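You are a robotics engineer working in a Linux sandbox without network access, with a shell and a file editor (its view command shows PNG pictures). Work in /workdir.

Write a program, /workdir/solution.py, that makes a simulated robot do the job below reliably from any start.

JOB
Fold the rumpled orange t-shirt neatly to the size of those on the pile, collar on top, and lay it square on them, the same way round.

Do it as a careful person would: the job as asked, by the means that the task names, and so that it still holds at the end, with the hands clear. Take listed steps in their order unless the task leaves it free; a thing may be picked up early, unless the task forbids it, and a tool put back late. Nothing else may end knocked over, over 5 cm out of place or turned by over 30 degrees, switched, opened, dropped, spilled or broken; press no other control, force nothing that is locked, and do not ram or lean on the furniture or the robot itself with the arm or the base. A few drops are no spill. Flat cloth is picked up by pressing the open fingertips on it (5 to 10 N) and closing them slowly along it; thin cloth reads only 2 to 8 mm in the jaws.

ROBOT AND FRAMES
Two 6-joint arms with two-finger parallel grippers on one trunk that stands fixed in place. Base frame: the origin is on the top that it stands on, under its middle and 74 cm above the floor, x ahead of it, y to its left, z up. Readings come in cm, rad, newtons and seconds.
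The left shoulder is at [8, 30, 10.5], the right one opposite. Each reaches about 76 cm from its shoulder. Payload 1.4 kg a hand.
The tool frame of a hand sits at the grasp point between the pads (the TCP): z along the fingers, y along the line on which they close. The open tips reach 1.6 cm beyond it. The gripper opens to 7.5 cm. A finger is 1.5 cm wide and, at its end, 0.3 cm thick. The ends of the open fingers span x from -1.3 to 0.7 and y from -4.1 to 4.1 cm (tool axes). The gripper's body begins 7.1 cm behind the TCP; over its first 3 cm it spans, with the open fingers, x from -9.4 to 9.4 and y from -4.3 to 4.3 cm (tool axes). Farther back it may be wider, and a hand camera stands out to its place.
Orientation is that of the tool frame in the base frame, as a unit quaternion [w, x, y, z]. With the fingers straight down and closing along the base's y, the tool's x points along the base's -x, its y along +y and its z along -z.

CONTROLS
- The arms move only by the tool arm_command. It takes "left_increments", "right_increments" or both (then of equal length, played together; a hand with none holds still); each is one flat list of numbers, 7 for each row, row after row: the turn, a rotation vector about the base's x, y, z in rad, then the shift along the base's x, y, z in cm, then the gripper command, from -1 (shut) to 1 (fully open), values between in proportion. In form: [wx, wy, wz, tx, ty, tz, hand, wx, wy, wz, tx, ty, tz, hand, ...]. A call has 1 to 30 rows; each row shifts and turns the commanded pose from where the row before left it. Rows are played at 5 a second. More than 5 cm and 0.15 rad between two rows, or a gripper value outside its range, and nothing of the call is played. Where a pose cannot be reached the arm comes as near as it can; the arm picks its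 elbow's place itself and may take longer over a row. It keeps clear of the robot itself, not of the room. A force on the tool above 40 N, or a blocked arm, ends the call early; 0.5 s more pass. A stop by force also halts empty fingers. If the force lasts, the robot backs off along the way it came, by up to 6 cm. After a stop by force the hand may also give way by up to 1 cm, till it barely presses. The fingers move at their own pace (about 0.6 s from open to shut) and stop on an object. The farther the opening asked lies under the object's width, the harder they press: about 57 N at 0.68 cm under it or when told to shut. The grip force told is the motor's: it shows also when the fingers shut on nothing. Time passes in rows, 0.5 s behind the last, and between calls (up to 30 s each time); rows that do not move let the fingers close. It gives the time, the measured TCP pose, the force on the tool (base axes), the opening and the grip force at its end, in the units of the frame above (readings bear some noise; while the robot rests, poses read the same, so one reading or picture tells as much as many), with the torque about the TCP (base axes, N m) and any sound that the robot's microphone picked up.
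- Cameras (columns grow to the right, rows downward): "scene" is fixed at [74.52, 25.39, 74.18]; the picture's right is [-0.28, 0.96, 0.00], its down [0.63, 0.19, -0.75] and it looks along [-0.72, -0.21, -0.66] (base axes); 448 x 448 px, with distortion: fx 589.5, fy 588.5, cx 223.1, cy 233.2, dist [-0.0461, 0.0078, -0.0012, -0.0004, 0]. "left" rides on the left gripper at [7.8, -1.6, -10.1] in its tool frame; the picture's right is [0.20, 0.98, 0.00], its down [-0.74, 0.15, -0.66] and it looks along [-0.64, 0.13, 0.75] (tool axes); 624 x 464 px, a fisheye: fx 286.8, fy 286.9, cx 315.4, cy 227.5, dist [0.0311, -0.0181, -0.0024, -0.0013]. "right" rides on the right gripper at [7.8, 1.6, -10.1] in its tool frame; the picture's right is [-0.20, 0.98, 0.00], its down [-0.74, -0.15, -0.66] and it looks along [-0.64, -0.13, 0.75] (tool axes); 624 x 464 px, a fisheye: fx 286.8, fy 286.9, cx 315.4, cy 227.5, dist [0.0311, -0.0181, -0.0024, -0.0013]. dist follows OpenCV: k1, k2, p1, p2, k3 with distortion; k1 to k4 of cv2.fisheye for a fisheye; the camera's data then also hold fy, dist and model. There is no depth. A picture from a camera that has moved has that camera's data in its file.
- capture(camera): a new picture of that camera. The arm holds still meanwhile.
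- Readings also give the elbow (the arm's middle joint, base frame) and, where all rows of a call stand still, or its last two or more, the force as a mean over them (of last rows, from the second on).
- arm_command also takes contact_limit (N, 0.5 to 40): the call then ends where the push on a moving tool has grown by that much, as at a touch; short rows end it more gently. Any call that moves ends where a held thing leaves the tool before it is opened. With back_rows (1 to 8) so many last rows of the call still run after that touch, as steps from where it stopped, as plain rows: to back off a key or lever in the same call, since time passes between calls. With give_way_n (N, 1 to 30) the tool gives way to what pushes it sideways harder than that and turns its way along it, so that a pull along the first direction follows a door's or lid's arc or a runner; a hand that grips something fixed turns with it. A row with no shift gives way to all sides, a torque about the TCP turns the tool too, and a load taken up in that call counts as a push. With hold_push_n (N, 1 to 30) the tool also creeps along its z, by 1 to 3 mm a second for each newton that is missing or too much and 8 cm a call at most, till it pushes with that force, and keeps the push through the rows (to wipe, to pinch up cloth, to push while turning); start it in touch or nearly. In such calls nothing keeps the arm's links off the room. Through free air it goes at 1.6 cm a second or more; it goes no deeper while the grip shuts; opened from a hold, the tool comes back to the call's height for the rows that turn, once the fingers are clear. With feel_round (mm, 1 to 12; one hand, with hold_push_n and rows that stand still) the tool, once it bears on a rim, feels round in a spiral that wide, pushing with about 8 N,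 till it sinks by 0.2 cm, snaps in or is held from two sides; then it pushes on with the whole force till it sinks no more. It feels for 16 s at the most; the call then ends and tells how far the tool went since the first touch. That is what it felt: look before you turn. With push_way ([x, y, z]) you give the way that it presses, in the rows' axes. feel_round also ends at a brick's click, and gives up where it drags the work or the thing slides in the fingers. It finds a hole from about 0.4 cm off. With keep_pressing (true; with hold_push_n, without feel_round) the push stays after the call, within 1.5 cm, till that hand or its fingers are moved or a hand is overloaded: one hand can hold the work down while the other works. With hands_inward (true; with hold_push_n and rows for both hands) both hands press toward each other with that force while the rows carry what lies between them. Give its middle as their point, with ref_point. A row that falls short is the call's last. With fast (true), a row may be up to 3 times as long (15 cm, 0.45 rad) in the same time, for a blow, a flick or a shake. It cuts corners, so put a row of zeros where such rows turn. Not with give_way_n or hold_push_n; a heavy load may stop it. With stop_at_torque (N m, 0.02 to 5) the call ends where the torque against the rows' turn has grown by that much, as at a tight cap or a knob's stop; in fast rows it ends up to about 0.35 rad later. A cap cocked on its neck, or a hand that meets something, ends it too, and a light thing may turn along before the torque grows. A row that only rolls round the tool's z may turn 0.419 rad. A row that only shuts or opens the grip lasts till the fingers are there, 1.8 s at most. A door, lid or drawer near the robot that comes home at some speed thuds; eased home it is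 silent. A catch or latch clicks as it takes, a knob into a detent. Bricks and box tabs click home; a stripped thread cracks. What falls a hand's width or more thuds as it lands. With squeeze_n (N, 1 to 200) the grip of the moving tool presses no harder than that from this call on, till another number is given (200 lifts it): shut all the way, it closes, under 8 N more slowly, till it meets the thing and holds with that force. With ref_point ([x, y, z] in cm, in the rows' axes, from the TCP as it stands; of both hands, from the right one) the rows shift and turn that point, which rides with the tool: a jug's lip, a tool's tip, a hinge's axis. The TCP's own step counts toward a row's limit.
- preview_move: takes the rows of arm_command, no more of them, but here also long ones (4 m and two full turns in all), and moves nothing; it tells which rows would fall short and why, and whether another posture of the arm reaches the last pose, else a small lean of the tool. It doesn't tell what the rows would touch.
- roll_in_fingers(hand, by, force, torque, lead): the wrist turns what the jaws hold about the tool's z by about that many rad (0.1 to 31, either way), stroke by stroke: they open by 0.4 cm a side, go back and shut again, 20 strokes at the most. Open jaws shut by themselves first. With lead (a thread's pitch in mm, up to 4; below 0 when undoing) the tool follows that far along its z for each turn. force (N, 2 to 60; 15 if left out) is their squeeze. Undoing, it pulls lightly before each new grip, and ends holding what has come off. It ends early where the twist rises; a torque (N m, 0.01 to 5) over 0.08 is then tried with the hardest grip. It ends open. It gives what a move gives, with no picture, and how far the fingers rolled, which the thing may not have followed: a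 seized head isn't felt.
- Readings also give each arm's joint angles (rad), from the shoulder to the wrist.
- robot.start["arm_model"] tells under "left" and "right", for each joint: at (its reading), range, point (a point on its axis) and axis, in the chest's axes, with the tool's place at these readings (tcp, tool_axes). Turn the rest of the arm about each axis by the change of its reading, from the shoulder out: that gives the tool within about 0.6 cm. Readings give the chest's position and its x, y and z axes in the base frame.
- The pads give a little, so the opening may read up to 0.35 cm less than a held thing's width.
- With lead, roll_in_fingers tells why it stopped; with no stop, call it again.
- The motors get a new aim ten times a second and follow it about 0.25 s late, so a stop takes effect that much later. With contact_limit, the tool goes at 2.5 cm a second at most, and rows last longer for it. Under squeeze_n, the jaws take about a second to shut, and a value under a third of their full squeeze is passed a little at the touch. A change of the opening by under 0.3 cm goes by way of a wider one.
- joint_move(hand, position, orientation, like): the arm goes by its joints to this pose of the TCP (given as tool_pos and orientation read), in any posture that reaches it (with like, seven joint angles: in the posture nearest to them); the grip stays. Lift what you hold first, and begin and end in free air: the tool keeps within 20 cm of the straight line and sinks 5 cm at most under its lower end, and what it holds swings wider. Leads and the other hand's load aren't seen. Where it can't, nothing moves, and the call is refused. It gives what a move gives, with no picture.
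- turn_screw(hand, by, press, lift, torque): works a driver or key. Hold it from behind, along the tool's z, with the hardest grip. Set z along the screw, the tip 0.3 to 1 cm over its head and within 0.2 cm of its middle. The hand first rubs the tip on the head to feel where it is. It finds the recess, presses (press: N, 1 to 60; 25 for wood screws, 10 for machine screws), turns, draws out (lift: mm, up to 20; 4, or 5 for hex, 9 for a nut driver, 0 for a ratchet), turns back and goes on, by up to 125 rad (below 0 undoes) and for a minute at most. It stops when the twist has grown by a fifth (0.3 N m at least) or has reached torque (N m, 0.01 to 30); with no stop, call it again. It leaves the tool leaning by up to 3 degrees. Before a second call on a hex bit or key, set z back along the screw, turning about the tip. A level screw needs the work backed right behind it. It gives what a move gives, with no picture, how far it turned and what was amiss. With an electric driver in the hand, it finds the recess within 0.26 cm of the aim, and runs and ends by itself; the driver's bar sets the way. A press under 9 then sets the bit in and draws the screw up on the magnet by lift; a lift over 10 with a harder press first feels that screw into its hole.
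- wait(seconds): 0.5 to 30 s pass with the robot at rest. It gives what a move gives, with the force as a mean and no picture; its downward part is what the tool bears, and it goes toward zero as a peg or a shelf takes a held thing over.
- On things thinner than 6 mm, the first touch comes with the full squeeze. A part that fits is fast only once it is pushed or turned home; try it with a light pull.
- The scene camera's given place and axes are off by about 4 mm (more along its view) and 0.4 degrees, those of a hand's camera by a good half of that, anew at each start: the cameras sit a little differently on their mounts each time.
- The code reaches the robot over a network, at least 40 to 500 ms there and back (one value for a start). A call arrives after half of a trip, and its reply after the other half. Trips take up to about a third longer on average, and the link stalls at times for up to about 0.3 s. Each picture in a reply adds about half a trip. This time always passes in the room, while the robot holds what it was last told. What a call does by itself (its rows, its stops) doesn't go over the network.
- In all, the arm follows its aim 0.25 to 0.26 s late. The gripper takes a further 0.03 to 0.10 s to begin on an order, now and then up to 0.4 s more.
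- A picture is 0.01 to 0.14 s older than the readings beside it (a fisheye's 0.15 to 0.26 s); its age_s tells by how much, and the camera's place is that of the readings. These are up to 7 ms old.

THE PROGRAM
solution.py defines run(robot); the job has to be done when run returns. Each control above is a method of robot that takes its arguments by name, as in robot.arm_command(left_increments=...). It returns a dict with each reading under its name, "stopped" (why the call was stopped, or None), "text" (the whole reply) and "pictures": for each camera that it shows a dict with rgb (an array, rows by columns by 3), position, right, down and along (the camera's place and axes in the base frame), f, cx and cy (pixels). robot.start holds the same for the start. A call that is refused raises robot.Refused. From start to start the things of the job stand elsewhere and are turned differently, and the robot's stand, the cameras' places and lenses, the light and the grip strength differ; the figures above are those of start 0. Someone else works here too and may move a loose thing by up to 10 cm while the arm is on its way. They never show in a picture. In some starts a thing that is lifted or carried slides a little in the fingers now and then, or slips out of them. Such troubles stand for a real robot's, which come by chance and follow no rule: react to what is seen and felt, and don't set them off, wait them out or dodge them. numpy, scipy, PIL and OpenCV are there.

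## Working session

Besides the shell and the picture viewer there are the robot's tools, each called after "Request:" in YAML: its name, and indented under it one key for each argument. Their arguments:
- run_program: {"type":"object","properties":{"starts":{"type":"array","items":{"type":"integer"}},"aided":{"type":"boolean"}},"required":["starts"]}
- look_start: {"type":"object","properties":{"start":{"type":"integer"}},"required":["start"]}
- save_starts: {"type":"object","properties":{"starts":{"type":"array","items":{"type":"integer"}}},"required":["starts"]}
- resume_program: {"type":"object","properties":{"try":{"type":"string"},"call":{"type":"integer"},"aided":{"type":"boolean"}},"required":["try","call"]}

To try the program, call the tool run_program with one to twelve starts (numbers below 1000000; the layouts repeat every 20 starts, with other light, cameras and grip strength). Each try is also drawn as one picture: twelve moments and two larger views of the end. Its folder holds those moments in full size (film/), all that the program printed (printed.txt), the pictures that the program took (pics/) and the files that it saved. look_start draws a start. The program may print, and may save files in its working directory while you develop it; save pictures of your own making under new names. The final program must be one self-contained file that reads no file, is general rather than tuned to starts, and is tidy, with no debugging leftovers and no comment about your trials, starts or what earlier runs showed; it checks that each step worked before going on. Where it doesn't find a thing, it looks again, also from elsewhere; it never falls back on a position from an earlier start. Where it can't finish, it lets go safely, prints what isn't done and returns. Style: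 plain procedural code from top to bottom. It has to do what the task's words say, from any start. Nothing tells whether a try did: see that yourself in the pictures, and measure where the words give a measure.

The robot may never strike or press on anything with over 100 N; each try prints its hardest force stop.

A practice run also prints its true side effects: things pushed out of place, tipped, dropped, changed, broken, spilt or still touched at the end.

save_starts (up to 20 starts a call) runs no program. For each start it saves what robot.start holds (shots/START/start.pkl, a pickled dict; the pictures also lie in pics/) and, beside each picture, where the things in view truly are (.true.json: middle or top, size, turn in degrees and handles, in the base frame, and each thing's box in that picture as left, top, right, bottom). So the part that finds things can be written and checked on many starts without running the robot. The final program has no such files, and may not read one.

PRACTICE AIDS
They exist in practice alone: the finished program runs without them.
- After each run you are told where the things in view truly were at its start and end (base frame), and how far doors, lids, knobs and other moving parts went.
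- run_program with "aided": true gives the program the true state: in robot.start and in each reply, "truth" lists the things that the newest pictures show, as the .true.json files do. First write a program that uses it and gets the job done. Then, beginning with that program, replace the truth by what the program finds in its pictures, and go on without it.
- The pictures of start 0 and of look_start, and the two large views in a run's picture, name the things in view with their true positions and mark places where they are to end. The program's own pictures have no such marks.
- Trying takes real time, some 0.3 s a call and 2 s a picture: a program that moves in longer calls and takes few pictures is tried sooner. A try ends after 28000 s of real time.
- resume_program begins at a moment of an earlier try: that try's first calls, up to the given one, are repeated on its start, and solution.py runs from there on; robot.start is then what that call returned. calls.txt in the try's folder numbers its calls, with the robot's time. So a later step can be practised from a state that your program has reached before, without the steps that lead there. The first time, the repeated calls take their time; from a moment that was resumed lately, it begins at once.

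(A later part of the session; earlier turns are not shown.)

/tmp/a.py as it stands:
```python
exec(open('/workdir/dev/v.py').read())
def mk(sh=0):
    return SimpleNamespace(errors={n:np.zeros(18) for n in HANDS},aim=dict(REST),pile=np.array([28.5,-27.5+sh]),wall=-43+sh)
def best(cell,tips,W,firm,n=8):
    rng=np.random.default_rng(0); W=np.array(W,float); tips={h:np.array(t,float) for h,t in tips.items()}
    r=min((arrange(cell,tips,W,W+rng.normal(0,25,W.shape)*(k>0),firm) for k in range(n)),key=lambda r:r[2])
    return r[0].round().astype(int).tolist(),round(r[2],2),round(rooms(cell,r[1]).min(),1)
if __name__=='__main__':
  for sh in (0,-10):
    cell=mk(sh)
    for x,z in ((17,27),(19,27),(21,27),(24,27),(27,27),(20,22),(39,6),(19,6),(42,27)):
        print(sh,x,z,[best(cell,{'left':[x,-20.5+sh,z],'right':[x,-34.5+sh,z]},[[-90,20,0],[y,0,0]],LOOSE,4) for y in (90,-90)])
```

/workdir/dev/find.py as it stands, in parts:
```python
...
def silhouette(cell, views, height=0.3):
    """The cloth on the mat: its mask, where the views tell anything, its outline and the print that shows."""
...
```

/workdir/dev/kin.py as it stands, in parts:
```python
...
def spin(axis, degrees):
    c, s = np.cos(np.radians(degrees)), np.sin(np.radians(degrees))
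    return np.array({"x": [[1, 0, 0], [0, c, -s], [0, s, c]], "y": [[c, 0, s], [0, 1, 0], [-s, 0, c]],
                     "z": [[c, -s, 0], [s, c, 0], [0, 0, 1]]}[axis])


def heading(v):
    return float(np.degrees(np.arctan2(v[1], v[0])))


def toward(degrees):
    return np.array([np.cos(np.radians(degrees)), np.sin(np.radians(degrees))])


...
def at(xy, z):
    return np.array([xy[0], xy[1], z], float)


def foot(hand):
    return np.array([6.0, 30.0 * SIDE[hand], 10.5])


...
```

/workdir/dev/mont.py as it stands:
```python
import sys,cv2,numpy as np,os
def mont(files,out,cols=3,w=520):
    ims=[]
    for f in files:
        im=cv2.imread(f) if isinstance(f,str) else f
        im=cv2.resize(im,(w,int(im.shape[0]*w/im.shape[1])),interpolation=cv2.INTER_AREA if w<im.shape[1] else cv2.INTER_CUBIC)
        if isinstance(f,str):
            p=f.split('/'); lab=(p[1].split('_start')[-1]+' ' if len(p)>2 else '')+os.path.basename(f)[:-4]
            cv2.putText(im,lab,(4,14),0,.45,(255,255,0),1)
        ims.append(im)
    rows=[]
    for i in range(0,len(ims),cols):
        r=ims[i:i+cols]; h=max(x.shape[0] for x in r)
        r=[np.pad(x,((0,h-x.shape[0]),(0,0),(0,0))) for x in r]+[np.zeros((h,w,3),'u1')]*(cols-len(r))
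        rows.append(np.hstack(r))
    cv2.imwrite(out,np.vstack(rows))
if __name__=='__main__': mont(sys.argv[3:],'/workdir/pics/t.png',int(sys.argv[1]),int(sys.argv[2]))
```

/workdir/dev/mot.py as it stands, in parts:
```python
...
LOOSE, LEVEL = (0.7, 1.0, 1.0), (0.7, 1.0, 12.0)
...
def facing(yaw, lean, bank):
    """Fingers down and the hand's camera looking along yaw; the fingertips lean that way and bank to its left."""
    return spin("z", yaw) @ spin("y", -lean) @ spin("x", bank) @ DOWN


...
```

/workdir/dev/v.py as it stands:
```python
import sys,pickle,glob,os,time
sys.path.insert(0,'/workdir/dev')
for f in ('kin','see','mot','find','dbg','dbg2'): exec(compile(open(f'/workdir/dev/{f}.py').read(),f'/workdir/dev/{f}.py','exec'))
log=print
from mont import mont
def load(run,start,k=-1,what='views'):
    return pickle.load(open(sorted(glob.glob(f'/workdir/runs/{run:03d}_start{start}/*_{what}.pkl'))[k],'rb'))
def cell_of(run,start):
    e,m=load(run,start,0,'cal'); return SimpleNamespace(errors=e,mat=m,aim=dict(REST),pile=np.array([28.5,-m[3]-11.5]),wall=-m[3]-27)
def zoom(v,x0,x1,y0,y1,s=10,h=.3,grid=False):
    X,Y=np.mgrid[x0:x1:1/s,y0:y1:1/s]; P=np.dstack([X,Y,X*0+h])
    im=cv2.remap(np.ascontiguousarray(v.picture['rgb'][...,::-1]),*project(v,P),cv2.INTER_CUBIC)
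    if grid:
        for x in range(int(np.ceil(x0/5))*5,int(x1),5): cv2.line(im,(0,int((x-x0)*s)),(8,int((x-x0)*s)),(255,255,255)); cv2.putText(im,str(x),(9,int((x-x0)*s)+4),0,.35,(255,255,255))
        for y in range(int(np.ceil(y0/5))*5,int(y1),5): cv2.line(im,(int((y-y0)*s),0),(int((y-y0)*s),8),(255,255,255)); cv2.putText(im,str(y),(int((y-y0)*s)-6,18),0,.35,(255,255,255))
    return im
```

View /workdir/pics/t.png

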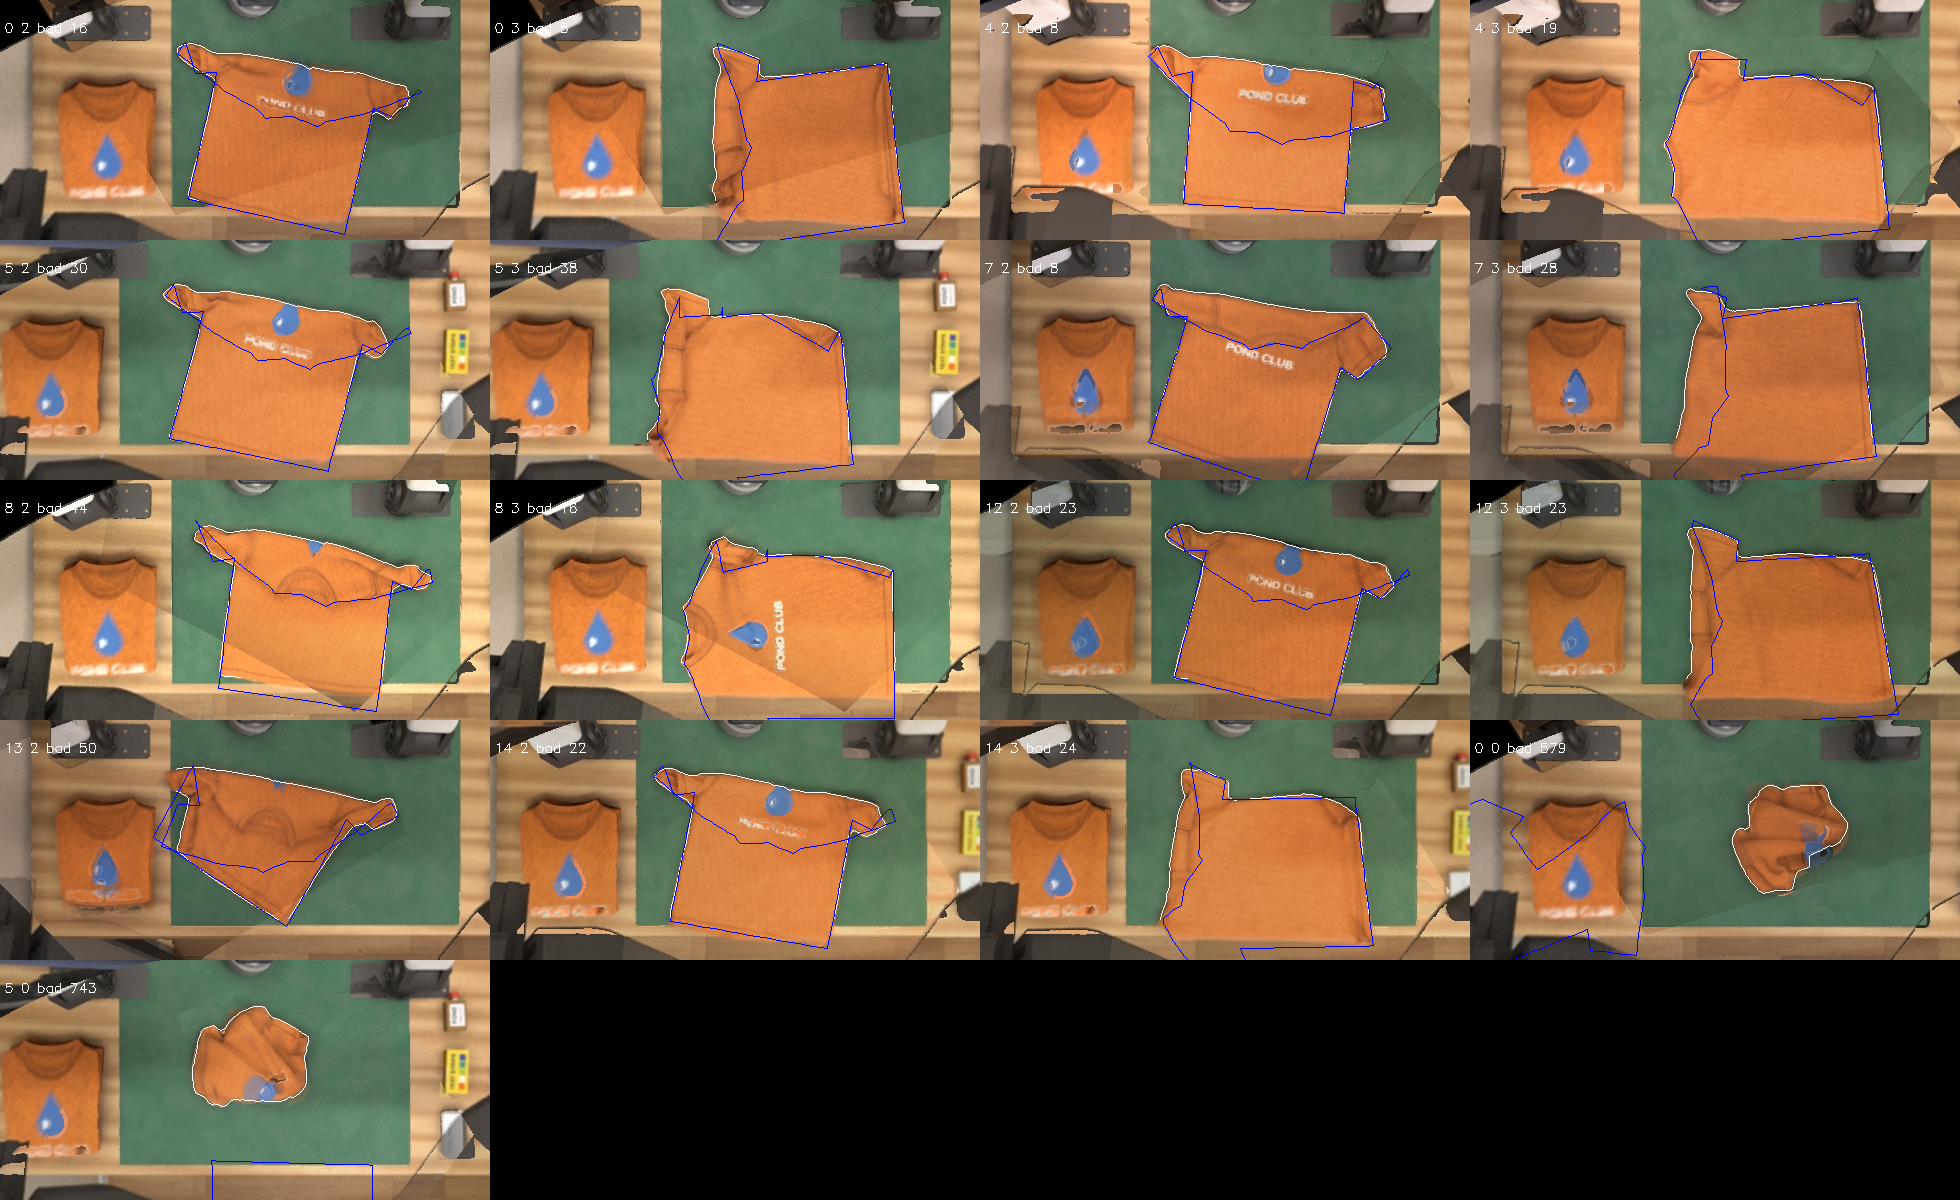

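```bash
cd /workdir && cat > /tmp/t2.py <<'E'
exec(open('/tmp/a.py').read().split("if __name__")[0])
import json
for s in range(20):
    T=json.load(open(f'shots/{s}/pics/000_scene.true.json'))['things']; t=[x for x in T if x['name']=='orange t-shirt'][0]
    c=np.array(t['centre'][:2]); o=np.array(t['own_corners']); sh=[x for x in T if x['name'].startswith('folded')][0]['centre'][1]+27.5
    a=heading(o[2]-o[3])+24; p=o[3,:2]+spin('z',a)[:2,:2]@[1.3,3.0]
    print(s,sh,c,o[3],'dir',round(heading(o[3,:2]-c)),round(heading(p-c)),round(np.linalg.norm(p-c),1),'foot',round(heading(foot('left')[:2]-c)),best(mk(sh),{'left':at(p,-1.5)},[[a-10,0,0]],LEVEL,1))
E
python3 /tmp/t2.py; cat > /tmp/t3.py <<'E'
exec(open('/workdir/dev/v.py').read())
ims=[]
for s in (0,1,5,10,13,14):
    v=load(8,s,0); c=silhouette(cell_of(8,s),v,1.0); m=c.middle
    ims.append(zoom(v[0],m[0]-16,m[0]+16,m[1]-16,m[1]+16,15,1.0,True))
mont(ims,'/workdir/pics/t.png',3,480)
E
python3 /tmp/t3.py
```

```text
0 0.0 [25.4 13.1] [17.2 12.9  0.7] dir -179 158 7.7 foot 139 ([[-5, 0, 0]], np.float64(0.0), np.float64(5.7))
1 0.0 [23.8 15.3] [15.7 16.7  0.7] dir 170 147 7.7 foot 140 ([[-13, -1, 0]], np.float64(0.01), np.float64(1.5))
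2 -5.0 [20.2  0.4] [11.9  0.6  0.7] dir 179 155 7.8 foot 116 ([[-11, -7, 0]], np.float64(0.03), np.float64(1.5))
3 0.0 [18.   8.2] [9.8 8.8 0.7] dir 176 152 7.8 foot 119 ([[-10, 0, 0]], np.float64(0.0), np.float64(5.7))
4 0.0 [22.2  9.4] [14.4 12.1  0.7] dir 161 138 7.7 foot 128 ([[-26, 0, 0]], np.float64(0.0), np.float64(4.0))
5 -10.0 [22.  -0.4] [15.1  4.   0.7] dir 147 124 7.7 foot 118 ([[-40, 0, 0]], np.float64(0.0), np.float64(5.7))
6 -10.0 [20.4  6.3] [13.6 10.9  0.7] dir 146 122 7.7 foot 121 ([[-41, 0, 0]], np.float64(0.0), np.float64(3.7))
7 0.0 [27.7  9.4] [20.9 14.1  0.7] dir 145 122 7.8 foot 136 ([[-42, 0, 0]], np.float64(0.0), np.float64(4.4))
8 0.0 [19.4  8.9] [11.3  7.   0.7] dir -167 170 7.8 foot 122 ([[7, 0, 0]], np.float64(0.0), np.float64(2.4))
9 0.0 [19.3  6.8] [11.7  9.9  0.7] dir 158 134 7.7 foot 120 ([[-29, 0, 0]], np.float64(0.0), np.float64(5.7))
10 -10.0 [22.6  0.1] [15.9  4.8  0.7] dir 145 121 7.7 foot 119 ([[-42, 0, 0]], np.float64(0.0), np.float64(5.7))
11 0.0 [19.2  9.7] [11.1  8.2  0.7] dir -170 167 7.8 foot 123 ([[4, 0, 0]], np.float64(0.0), np.float64(3.7))
12 0.0 [23.7 10.6] [15.6  9.1  0.7] dir -170 167 7.7 foot 132 ([[4, 0, 0]], np.float64(0.0), np.float64(5.7))
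13 0.0 [15.3  7.5] [7.  8.  0.7] dir 177 153 7.8 foot 112 ([[-10, 0, 0]], np.float64(0.0), np.float64(4.6))
14 -5.0 [24.   6.7] [16.6 10.4  0.7] dir 153 130 7.8 foot 128 ([[-34, 0, 0]], np.float64(0.0), np.float64(5.5))
15 -5.0 [21.3 11.5] [13.1 12.1  0.7] dir 176 152 7.7 foot 130 ([[-11, 0, 0]], np.float64(0.0), np.float64(5.6))
16 0.0 [19.7 10.6] [12.6 14.8  0.7] dir 149 126 7.7 foot 125 ([[-31, -4, 0]], np.float64(0.02), np.float64(1.5))
17 0.0 [18.   8.5] [9.8 8.4 0.7] dir -179 157 7.7 foot 119 ([[-6, 0, 0]], np.float64(0.0), np.float64(4.8))
18 -5.0 [20.9 11.1] [13.3 14.4  0.7] dir 157 133 7.8 foot 128 ([[-29, -1, 0]], np.float64(0.0), np.float64(1.5))
19 0.0 [20.2  7.3] [13.3 11.7  0.7] dir 147 124 7.7 foot 122 ([[-40, 0, 0]], np.float64(0.0), np.float64(3.0))
```

View /workdir/pics/t.png

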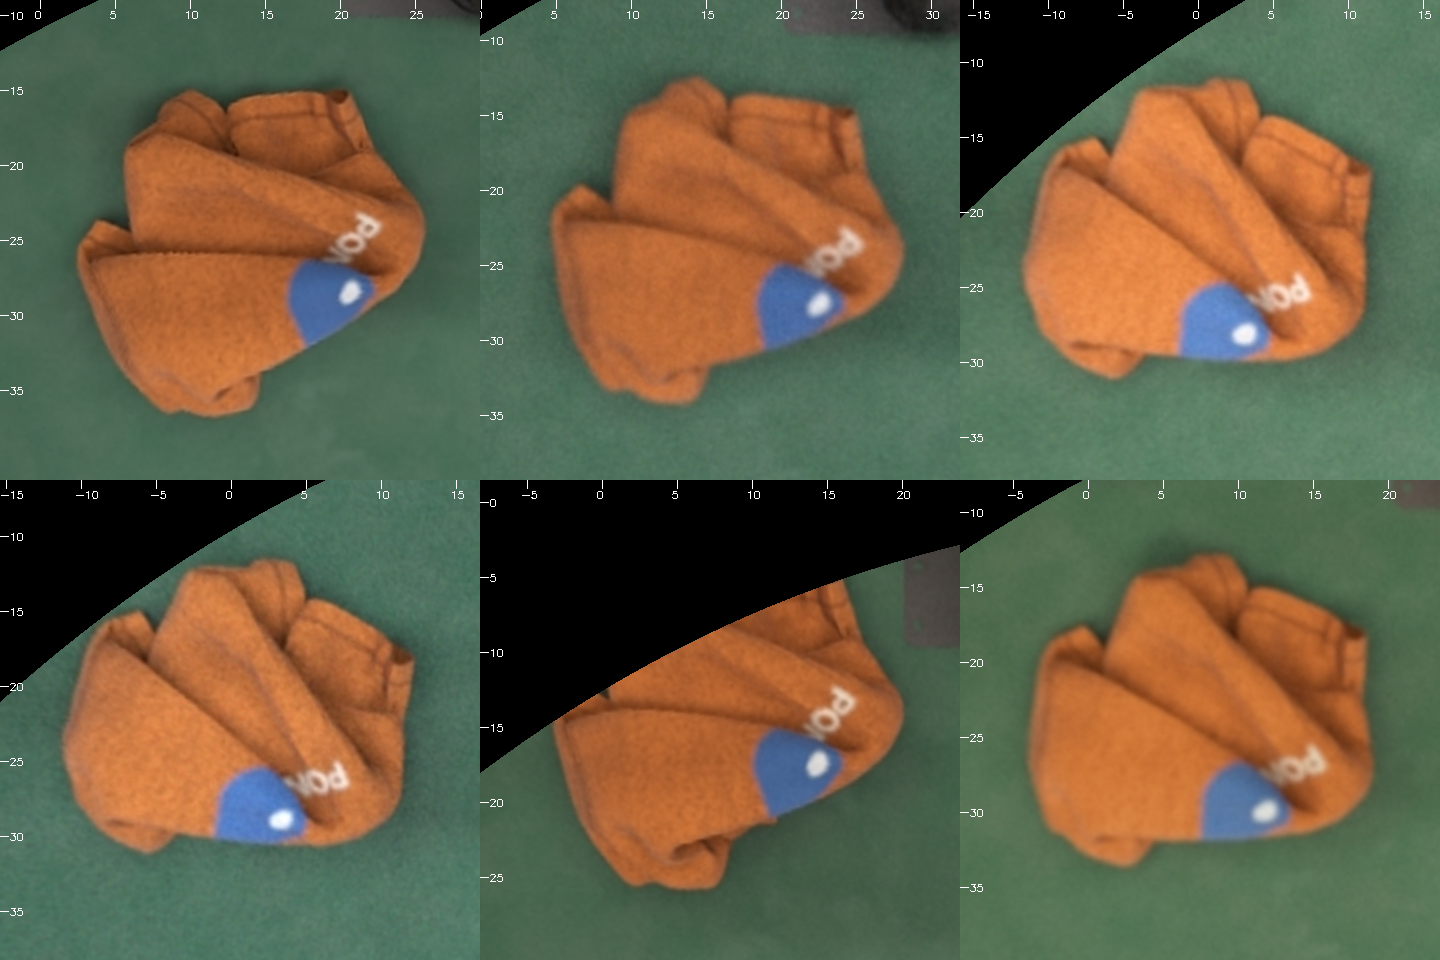

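```bash
cd /workdir && cat > /tmp/t4.py <<'E'
exec(open('/tmp/a.py').read().split("if __name__")[0])
c=mk(0)
f=lambda r:f'{r[0][0] if len(r[0])==1 else r[0]} c{r[1]} r{r[2]}'
for y in (22,26,30,34):
    print('L lay',y,[(x,f(best(c,{'left':[x,y,1]},[[-90,0,10]],LOOSE,1))) for x in (12,14,16,18)])
    print('L pin',y,[(x,f(best(c,{'left':[x,y,-1]},[[-60,0,0]],LEVEL,2))) for x in (14,16,18,20)])
for y in (-13,-16,-20):
    print('R lay',y,[(x,f(best(c,{'right':[x,y,1]},[[90,0,-20]],LOOSE,1))) for x in (8,10,12,14)])
    print('R pin',y,[(x,f(best(c,{'right':[x,y,-1]},[[45,0,0]],LEVEL,2))) for x in (8,10,12,14)])
print('rank1',f(best(c,{'left':[41,14,-1.5],'right':[11,-13,-1]},[[-138,0,0],[42,0,0]],LEVEL,1)),f(best(c,{'left':[41,14,-1.5],'right':[11,-13,-1]},[[42,0,0],[42,0,0]],LEVEL,1)))
print('rank2',f(best(c,{'left':[18,31,-1.5],'right':[40,-11,-1.5]},[[-62,0,0],[118,0,0]],LEVEL,1)))
print('rank0',f(best(c,{'left':[32,24,-1.5],'right':[37,-14,-1.5]},[[-82,0,0],[98,0,0]],LEVEL,1)))
for y in (22,24):
  for W in ([[-90,0,0],[90,20,0]],[[-130,0,0],[130,20,0]],[[-120,0,0],[120,20,0]],[[-30,0,0],[30,25,0]],[[-180,0,0],[0,25,0]],[[-90,0,0],[60,25,0]],[[90,0,0],[90,25,0]]):
    print('half',y,W,f(best(c,{'left':[33,y,-1.5],'right':[19,y,-2]},W,(2,1,12),2)))
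E
python3 /tmp/t4.py
```

```text
L lay 22 [(12, '[-109, -9, -16] c0.52 r1.5'), (14, '[-104, -6, -9] c0.28 r1.5'), (16, '[-101, -3, -2] c0.12 r1.5'), (18, '[-98, 0, 5] c0.03 r1.5')]
L pin 22 [(14, '[-26, -28, 0] c0.76 r1.4'), (16, '[-53, -28, 0] c0.44 r1.5'), (18, '[-59, -22, 0] c0.27 r1.5'), (20, '[-72, -11, 0] c0.11 r1.5')]
L lay 26 [(12, '[-91, -23, -25] c1.0 r1.5'), (14, '[-87, -18, -17] c0.59 r1.5'), (16, '[-84, -13, -9] c0.3 r1.5'), (18, '[-83, -8, 0] c0.11 r1.5')]
L pin 26 [(14, '[-104, -27, -8] c10.94 r0.1'), (16, '[-104, -27, -3] c2.35 r1.0'), (18, '[-88, -8, 0] c0.27 r1.4'), (20, '[-75, 1, 0] c0.06 r1.5')]
L lay 30 [(12, '[-82, -13, -46] c1.96 r1.3'), (14, '[-66, -27, -18] c1.0 r1.4'), (16, '[-70, -18, -14] c0.59 r1.5'), (18, '[-80, -8, -10] c0.28 r1.5')]
L pin 30 [(14, '[-76, -27, -10] c18.06 r-0.3'), (16, '[-80, -27, -5] c4.6 r0.6'), (18, '[-77, -17, -1] c0.3 r1.4'), (20, '[-62, 0, 0] c0.0 r1.5')]
L lay 34 [(12, '[-76, 8, -42] c1.61 r1.4'), (14, '[-80, 7, -31] c1.01 r1.4'), (16, '[-84, 5, -21] c0.55 r1.5'), (18, '[-86, 4, -10] c0.23 r1.5')]
L pin 34 [(14, '[-52, -27, -8] c10.42 r0.1'), (16, '[-61, -27, -3] c1.82 r1.0'), (18, '[-52, -9, 0] c0.06 r1.5'), (20, '[-60, 0, 0] c0.0 r2.3')]
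R lay -13 [(8, '[73, 23, -23] c0.37 r1.5'), (10, '[73, -1, -14] c0.1 r1.5'), (12, '[80, -6, -17] c0.05 r1.5'), (14, '[84, -8, -18] c0.04 r1.5')]
R pin -13 [(8, '[45, 0, 0] c0.0 r4.0'), (10, '[45, 0, 0] c0.0 r3.3'), (12, '[45, 0, 0] c0.0 r2.9'), (14, '[45, 0, 0] c0.0 r2.8')]
R lay -16 [(8, '[73, 15, -31] c0.27 r1.5'), (10, '[71, -12, -18] c0.18 r1.5'), (12, '[72, -14, -22] c0.2 r1.5'), (14, '[79, -17, -16] c0.2 r1.5')]
R pin -16 [(8, '[45, 0, 0] c0.0 r1.5'), (10, '[40, -1, 0] c0.01 r1.5'), (12, '[37, -3, 0] c0.02 r1.5'), (14, '[38, -5, 0] c0.02 r1.5')]
R lay -20 [(8, '[70, 6, -40] c0.34 r1.5'), (10, '[53, -9, -28] c0.46 r1.5'), (12, '[119, -5, 8] c0.67 r1.5'), (14, '[114, -3, 2] c0.42 r1.5')]
R pin -20 [(8, '[27, -15, -1] c0.41 r1.3'), (10, '[18, -13, 0] c0.3 r1.5'), (12, '[12, -6, 0] c0.32 r1.5'), (14, '[17, -14, 0] c0.33 r1.5')]
rank1 [[-138, 0, 0], [42, 0, 0]] c0.0 r2.4 [[42, 0, 0], [42, 0, 0]] c0.0 r3.5
rank2 [[-73, -16, -1], [118, 0, 0]] c0.22 r1.4
rank0 [[-82, 0, 0], [98, 0, 0]] c0.0 r4.9
half 22 [[-90, 0, 0], [90, 20, 0]] [[-90, 0, 0], [90, 31, 0]] c0.07 r1.5
half 22 [[-130, 0, 0], [130, 20, 0]] [[-125, 15, 0], [132, 25, 0]] c0.22 r1.4
half 22 [[-120, 0, 0], [120, 20, 0]] [[-116, 4, 0], [121, 28, 0]] c0.1 r1.5
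half 22 [[-30, 0, 0], [30, 25, 0]] [[-33, 29, 0], [32, 29, 0]] c0.51 r1.5
half 22 [[-180, 0, 0], [0, 25, 0]] [[-129, -8, -2], [29, 23, 0]] c8.36 r1.2
half 22 [[-90, 0, 0], [60, 25, 0]] [[-90, 0, 0], [60, 25, 0]] c0.0 r2.1
half 22 [[90, 0, 0], [90, 25, 0]] [[90, 0, 0], [90, 30, 0]] c0.01 r1.5
half 24 [[-90, 0, 0], [90, 20, 0]] [[-90, -6, 0], [74, 21, 1]] c0.79 r1.3
half 24 [[-130, 0, 0], [130, 20, 0]] [[-120, 17, -1], [128, 32, 0]] c0.54 r1.4
half 24 [[-120, 0, 0], [120, 20, 0]] [[-111, -3, -1], [117, 34, 0]] c0.41 r1.4
half 24 [[-30, 0, 0], [30, 25, 0]] [[-33, 28, 0], [39, 29, 1]] c0.72 r1.4
half 24 [[-180, 0, 0], [0, 25, 0]] [[-131, -8, -2], [36, 24, 1]] c9.26 r1.1
half 24 [[-90, 0, 0], [60, 25, 0]] [[-90, 0, 0], [60, 25, 0]] c0.0 r1.6
half 24 [[90, 0, 0], [90, 25, 0]] [[90, -7, 0], [92, 36, 1]] c0.18 r1.4
```

```bash
cd /workdir && cat > /tmp/t4.py <<'E'
exec(open('/tmp/a.py').read().split("if __name__")[0])
c=mk(0)
f=lambda r:f'{r[0][0] if len(r[0])==1 else r[0]} c{r[1]} r{r[2]}'
for tilt in (0,-10):
 for x,y in ((27,25),(30,25),(30,26.5)):
  u=toward(tilt); m=np.array([x,y])
  for W in ([[-45,15,0],[45,25,0]],[[135,0,0],[45,25,0]],[[-150,15,0],[20,25,0]]):
    W=np.array(W)+[tilt,0,0]
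    print('half',tilt,x,y,W[:,0],f(best(c,{'left':at(m+7.7*u,-1.5),'right':at(m-7.7*u,-2)},W,(2,1,12),2)))
for tilt in (0,-10):
 for x,y in ((24,-3),(27,-3),(27,-8)):
  u=toward(tilt); m=np.array([x,y]); W=np.array([[-90,10,12],[90,10,12]])+[tilt,0,0]
  print('T2',tilt,x,y,f(best(c,{'left':at(m-7.7*u,-1.5),'right':at(m+7.7*u,-2)},W,(2,1,12),2)))
for sh in (0,-5,-10):
  for z in (5,14):
    print('pile',sh,z,f(best(mk(sh),{'left':[28,-20.5+sh,z],'right':[28,-34.5+sh,z]},[[-180,0,12],[0,0,12]],(2,2,.7),2)),f(best(mk(sh),{'left':[28,-15+sh,z],'right':[28,-40+sh,z]},[[-180,0,12],[0,0,12]],(2,2,.7),2)))
print(facing(-90,0,12)[:,2],facing(90,0,12)[:,2])
E
python3 /tmp/t4.py; cat shots/5/pics/000_scene.true.json | head -c 3000
```

```text
half 0 27 25 [-45  45] [[-45, 18, 0], [49, 26, 0]] c0.06 r1.4
half 0 27 25 [135  45] [[121, -23, 0], [45, 26, 0]] c0.76 r1.5
half 0 27 25 [-150   20] [[-134, -10, 0], [40, 26, 2]] c2.41 r1.0
half 0 30 25 [-45  45] [[-45, 15, 0], [45, 27, 0]] c0.0 r1.5
half 0 30 25 [135  45] [[120, -25, 0], [45, 27, 0]] c0.84 r1.4
half 0 30 25 [-150   20] [[-134, -15, 0], [27, 32, 1]] c1.22 r1.4
half 0 30 26.5 [-45  45] [[-45, 15, 0], [45, 31, 0]] c0.02 r1.5
half 0 30 26.5 [135  45] [[121, -21, 0], [45, 31, 0]] c0.67 r1.5
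half 0 30 26.5 [-150   20] [[-133, -18, 0], [33, 34, 1]] c1.74 r1.4
half -10 27 25 [-55  35] [[-54, 30, 0], [53, 33, 1]] c1.02 r1.3
half -10 27 25 [125  35] [[118, -24, 0], [49, 29, 1]] c1.08 r1.2
half -10 27 25 [-160   10] [[-137, -9, 0], [42, 28, 3]] c5.69 r0.7
half -10 30 25 [-55  35] [[-55, 17, 0], [37, 33, 0]] c0.04 r1.5
half -10 30 25 [125  35] [[115, -17, 0], [36, 33, 0]] c0.44 r1.5
half -10 30 25 [-160   10] [[-138, -19, 0], [30, 34, 1]] c2.78 r1.4
half -10 30 26.5 [-55  35] [[-55, 22, 0], [41, 35, 0]] c0.18 r1.5
half -10 30 26.5 [125  35] [[117, -16, 0], [41, 35, 0]] c0.43 r1.5
half -10 30 26.5 [-160   10] [[-137, -21, 0], [35, 36, 2]] c3.73 r1.4
T2 0 24 -3 [[-90, 10, 12], [90, 10, 12]] c0.0 r4.9
T2 0 27 -3 [[-90, 10, 12], [90, 10, 12]] c0.0 r4.3
T2 0 27 -8 [[-90, 10, 12], [90, 10, 12]] c0.0 r2.3
T2 -10 24 -3 [[-100, 10, 12], [80, 10, 12]] c0.0 r4.9
T2 -10 27 -3 [[-100, 10, 12], [80, 10, 12]] c0.0 r4.9
T2 -10 27 -8 [[-100, 10, 12], [80, 10, 12]] c0.0 r4.4
pile 0 5 [[-180, 0, 13], [0, 0, 5]] c0.01 r1.5 [[-178, 0, 11], [3, 0, -18]] c0.28 r1.5
pile 0 14 [[-180, -1, 23], [0, 3, 4]] c0.07 r1.5 [[-178, 0, 14], [3, 0, -18]] c0.28 r1.5
pile -5 5 [[-180, -1, 23], [0, 0, 2]] c0.06 r1.5 [[-180, 0, 12], [3, 0, -18]] c0.27 r1.5
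pile -5 14 [[-180, -1, 32], [0, 3, 1]] c0.16 r1.5 [[-180, -1, 22], [3, 0, -18]] c0.3 r1.5
pile -10 5 [[-180, -1, 33], [0, 0, 0]] c0.17 r1.5 [[-180, 0, 22], [3, 0, -18]] c0.3 r1.5
pile -10 14 [[-179, 0, 42], [0, 2, -1]] c0.3 r1.5 [[-180, -1, 31], [3, 0, -18]] c0.37 r1.5
[ 0.21  0.   -0.98] [-0.21  0.   -0.98]
{"time_s": 0.0, "things": [{"name": "orange t-shirt", "centre": [22.0, -0.4, 2.4], "corners": [[28.3, -10.4, 0.1], [27.2, 10.6, 2.7], [16.9, 11.5, 1.2], [16.1, -9.3, 1.1]], "top_z": 6.8, "own_corners": [[22.4, 2.6, 0.1], [20.5, 1.0, 0.1], [22.4, -5.9, 0.1], [15.1, 4.0, 0.7]], "lies_open": 0.23, "neck": [27.7, -2.7, 1.0], "box": [198, 267, 289, 357]}, {"name": "cool pack", "centre": [36.2, 40.5, 0.8], "size": [8.8, 5.0, 1.6], "yaw": -179.0, "tilt": 0, "foot_top_z": [0.0, 1.6], "box": [-4, 401, 61, 453]}, {"name": "folded orange t-shirt", "centre": [28.5, -37.5, 3.1], "size": [18.9, 22.9, 2.1], "yaw": 91.0, "tilt": 0, "foot_top_z": [2.1, 4.2], "box": [239, 201, 334, 248]}, {"name": "folded orange t-shirt", "centre": [27.5, -37.9, 1.0], "size": [18.9, 22.9, 2.1], "yaw": 89.0, "tilt": 0, "foot_top_z": [-0.2, 2.2], "box": [242, 225, 337, 255]}, {"name": "test strip box", "centre": [24.2, 40.7, 0.9], "size": [8.5, 4.2, 1.7], "yaw": 178.0, "tilt": 0, "foot_top_z": [0.0, 1.7], "box": [51, 435, 116, 467]}, {"name": "blue mailer left inner wall", "centre": [27.6, 51.5, 0.2], "handles": [[27.6, 49.0, 0.2]], "moves": "turns", "axis": [-1.0, 0.0, 0.0], "pivot": [27.6, 54.8, 0.2], "now": 0.0, "shut_open": [90.0, 0.0]}, {"name": "blue mailer left wall top", "centre": [27.6, 55.1, 0.2], "moves": "turns", "axis": [-1.0, 0.0, 0.0], "pivot": [27.6, 55.5, 0.2], "now": 0.0, "shut_open": [90.0, 0.0]}, {"name": "blue mailer left front ear", "centre": [37.0, 59.8, 0.2], "handles": [[36.6, 57.6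, 0.2]], "moves": "turns", "axis": [-1.0, 0.0, 0.0], "pivot": [37.2, 62.5, 0.2], "now": -0.0, "shut_open": [90.0, 0.0]}, {"name": "blue mailer left outer wall", "centre": [27.6, 58.8, 0.2], "moves": "turns", "axis": [-1.0, 0.0, 0.0], "pivot": [27.6, 62.2, 0.2], "now": 0.0, "shut_open": [90.0, 0.0]}, {"name": "blue mailer left back ear", "centre": [18.3, 59.8, 0.2], "handles": [[18.7, 57.6, 0.2]], "moves": "turns", "axis": [-1.0, 0.0, 0.0], "pivot": [18.1, 62.5, 0.2], "now": 0.0, "shut_open": [90.0, 0.0]}, {"name": "blue mailer front wall", "centre": [37.1, 72.5, 0.2], "moves": "turns", "axis": [0.0, -1.0, 0.0], "pivot": [33.8, 72.5, 0.2], "now": 0.0, "shut_open": [90.0, 0.0]}]}
```

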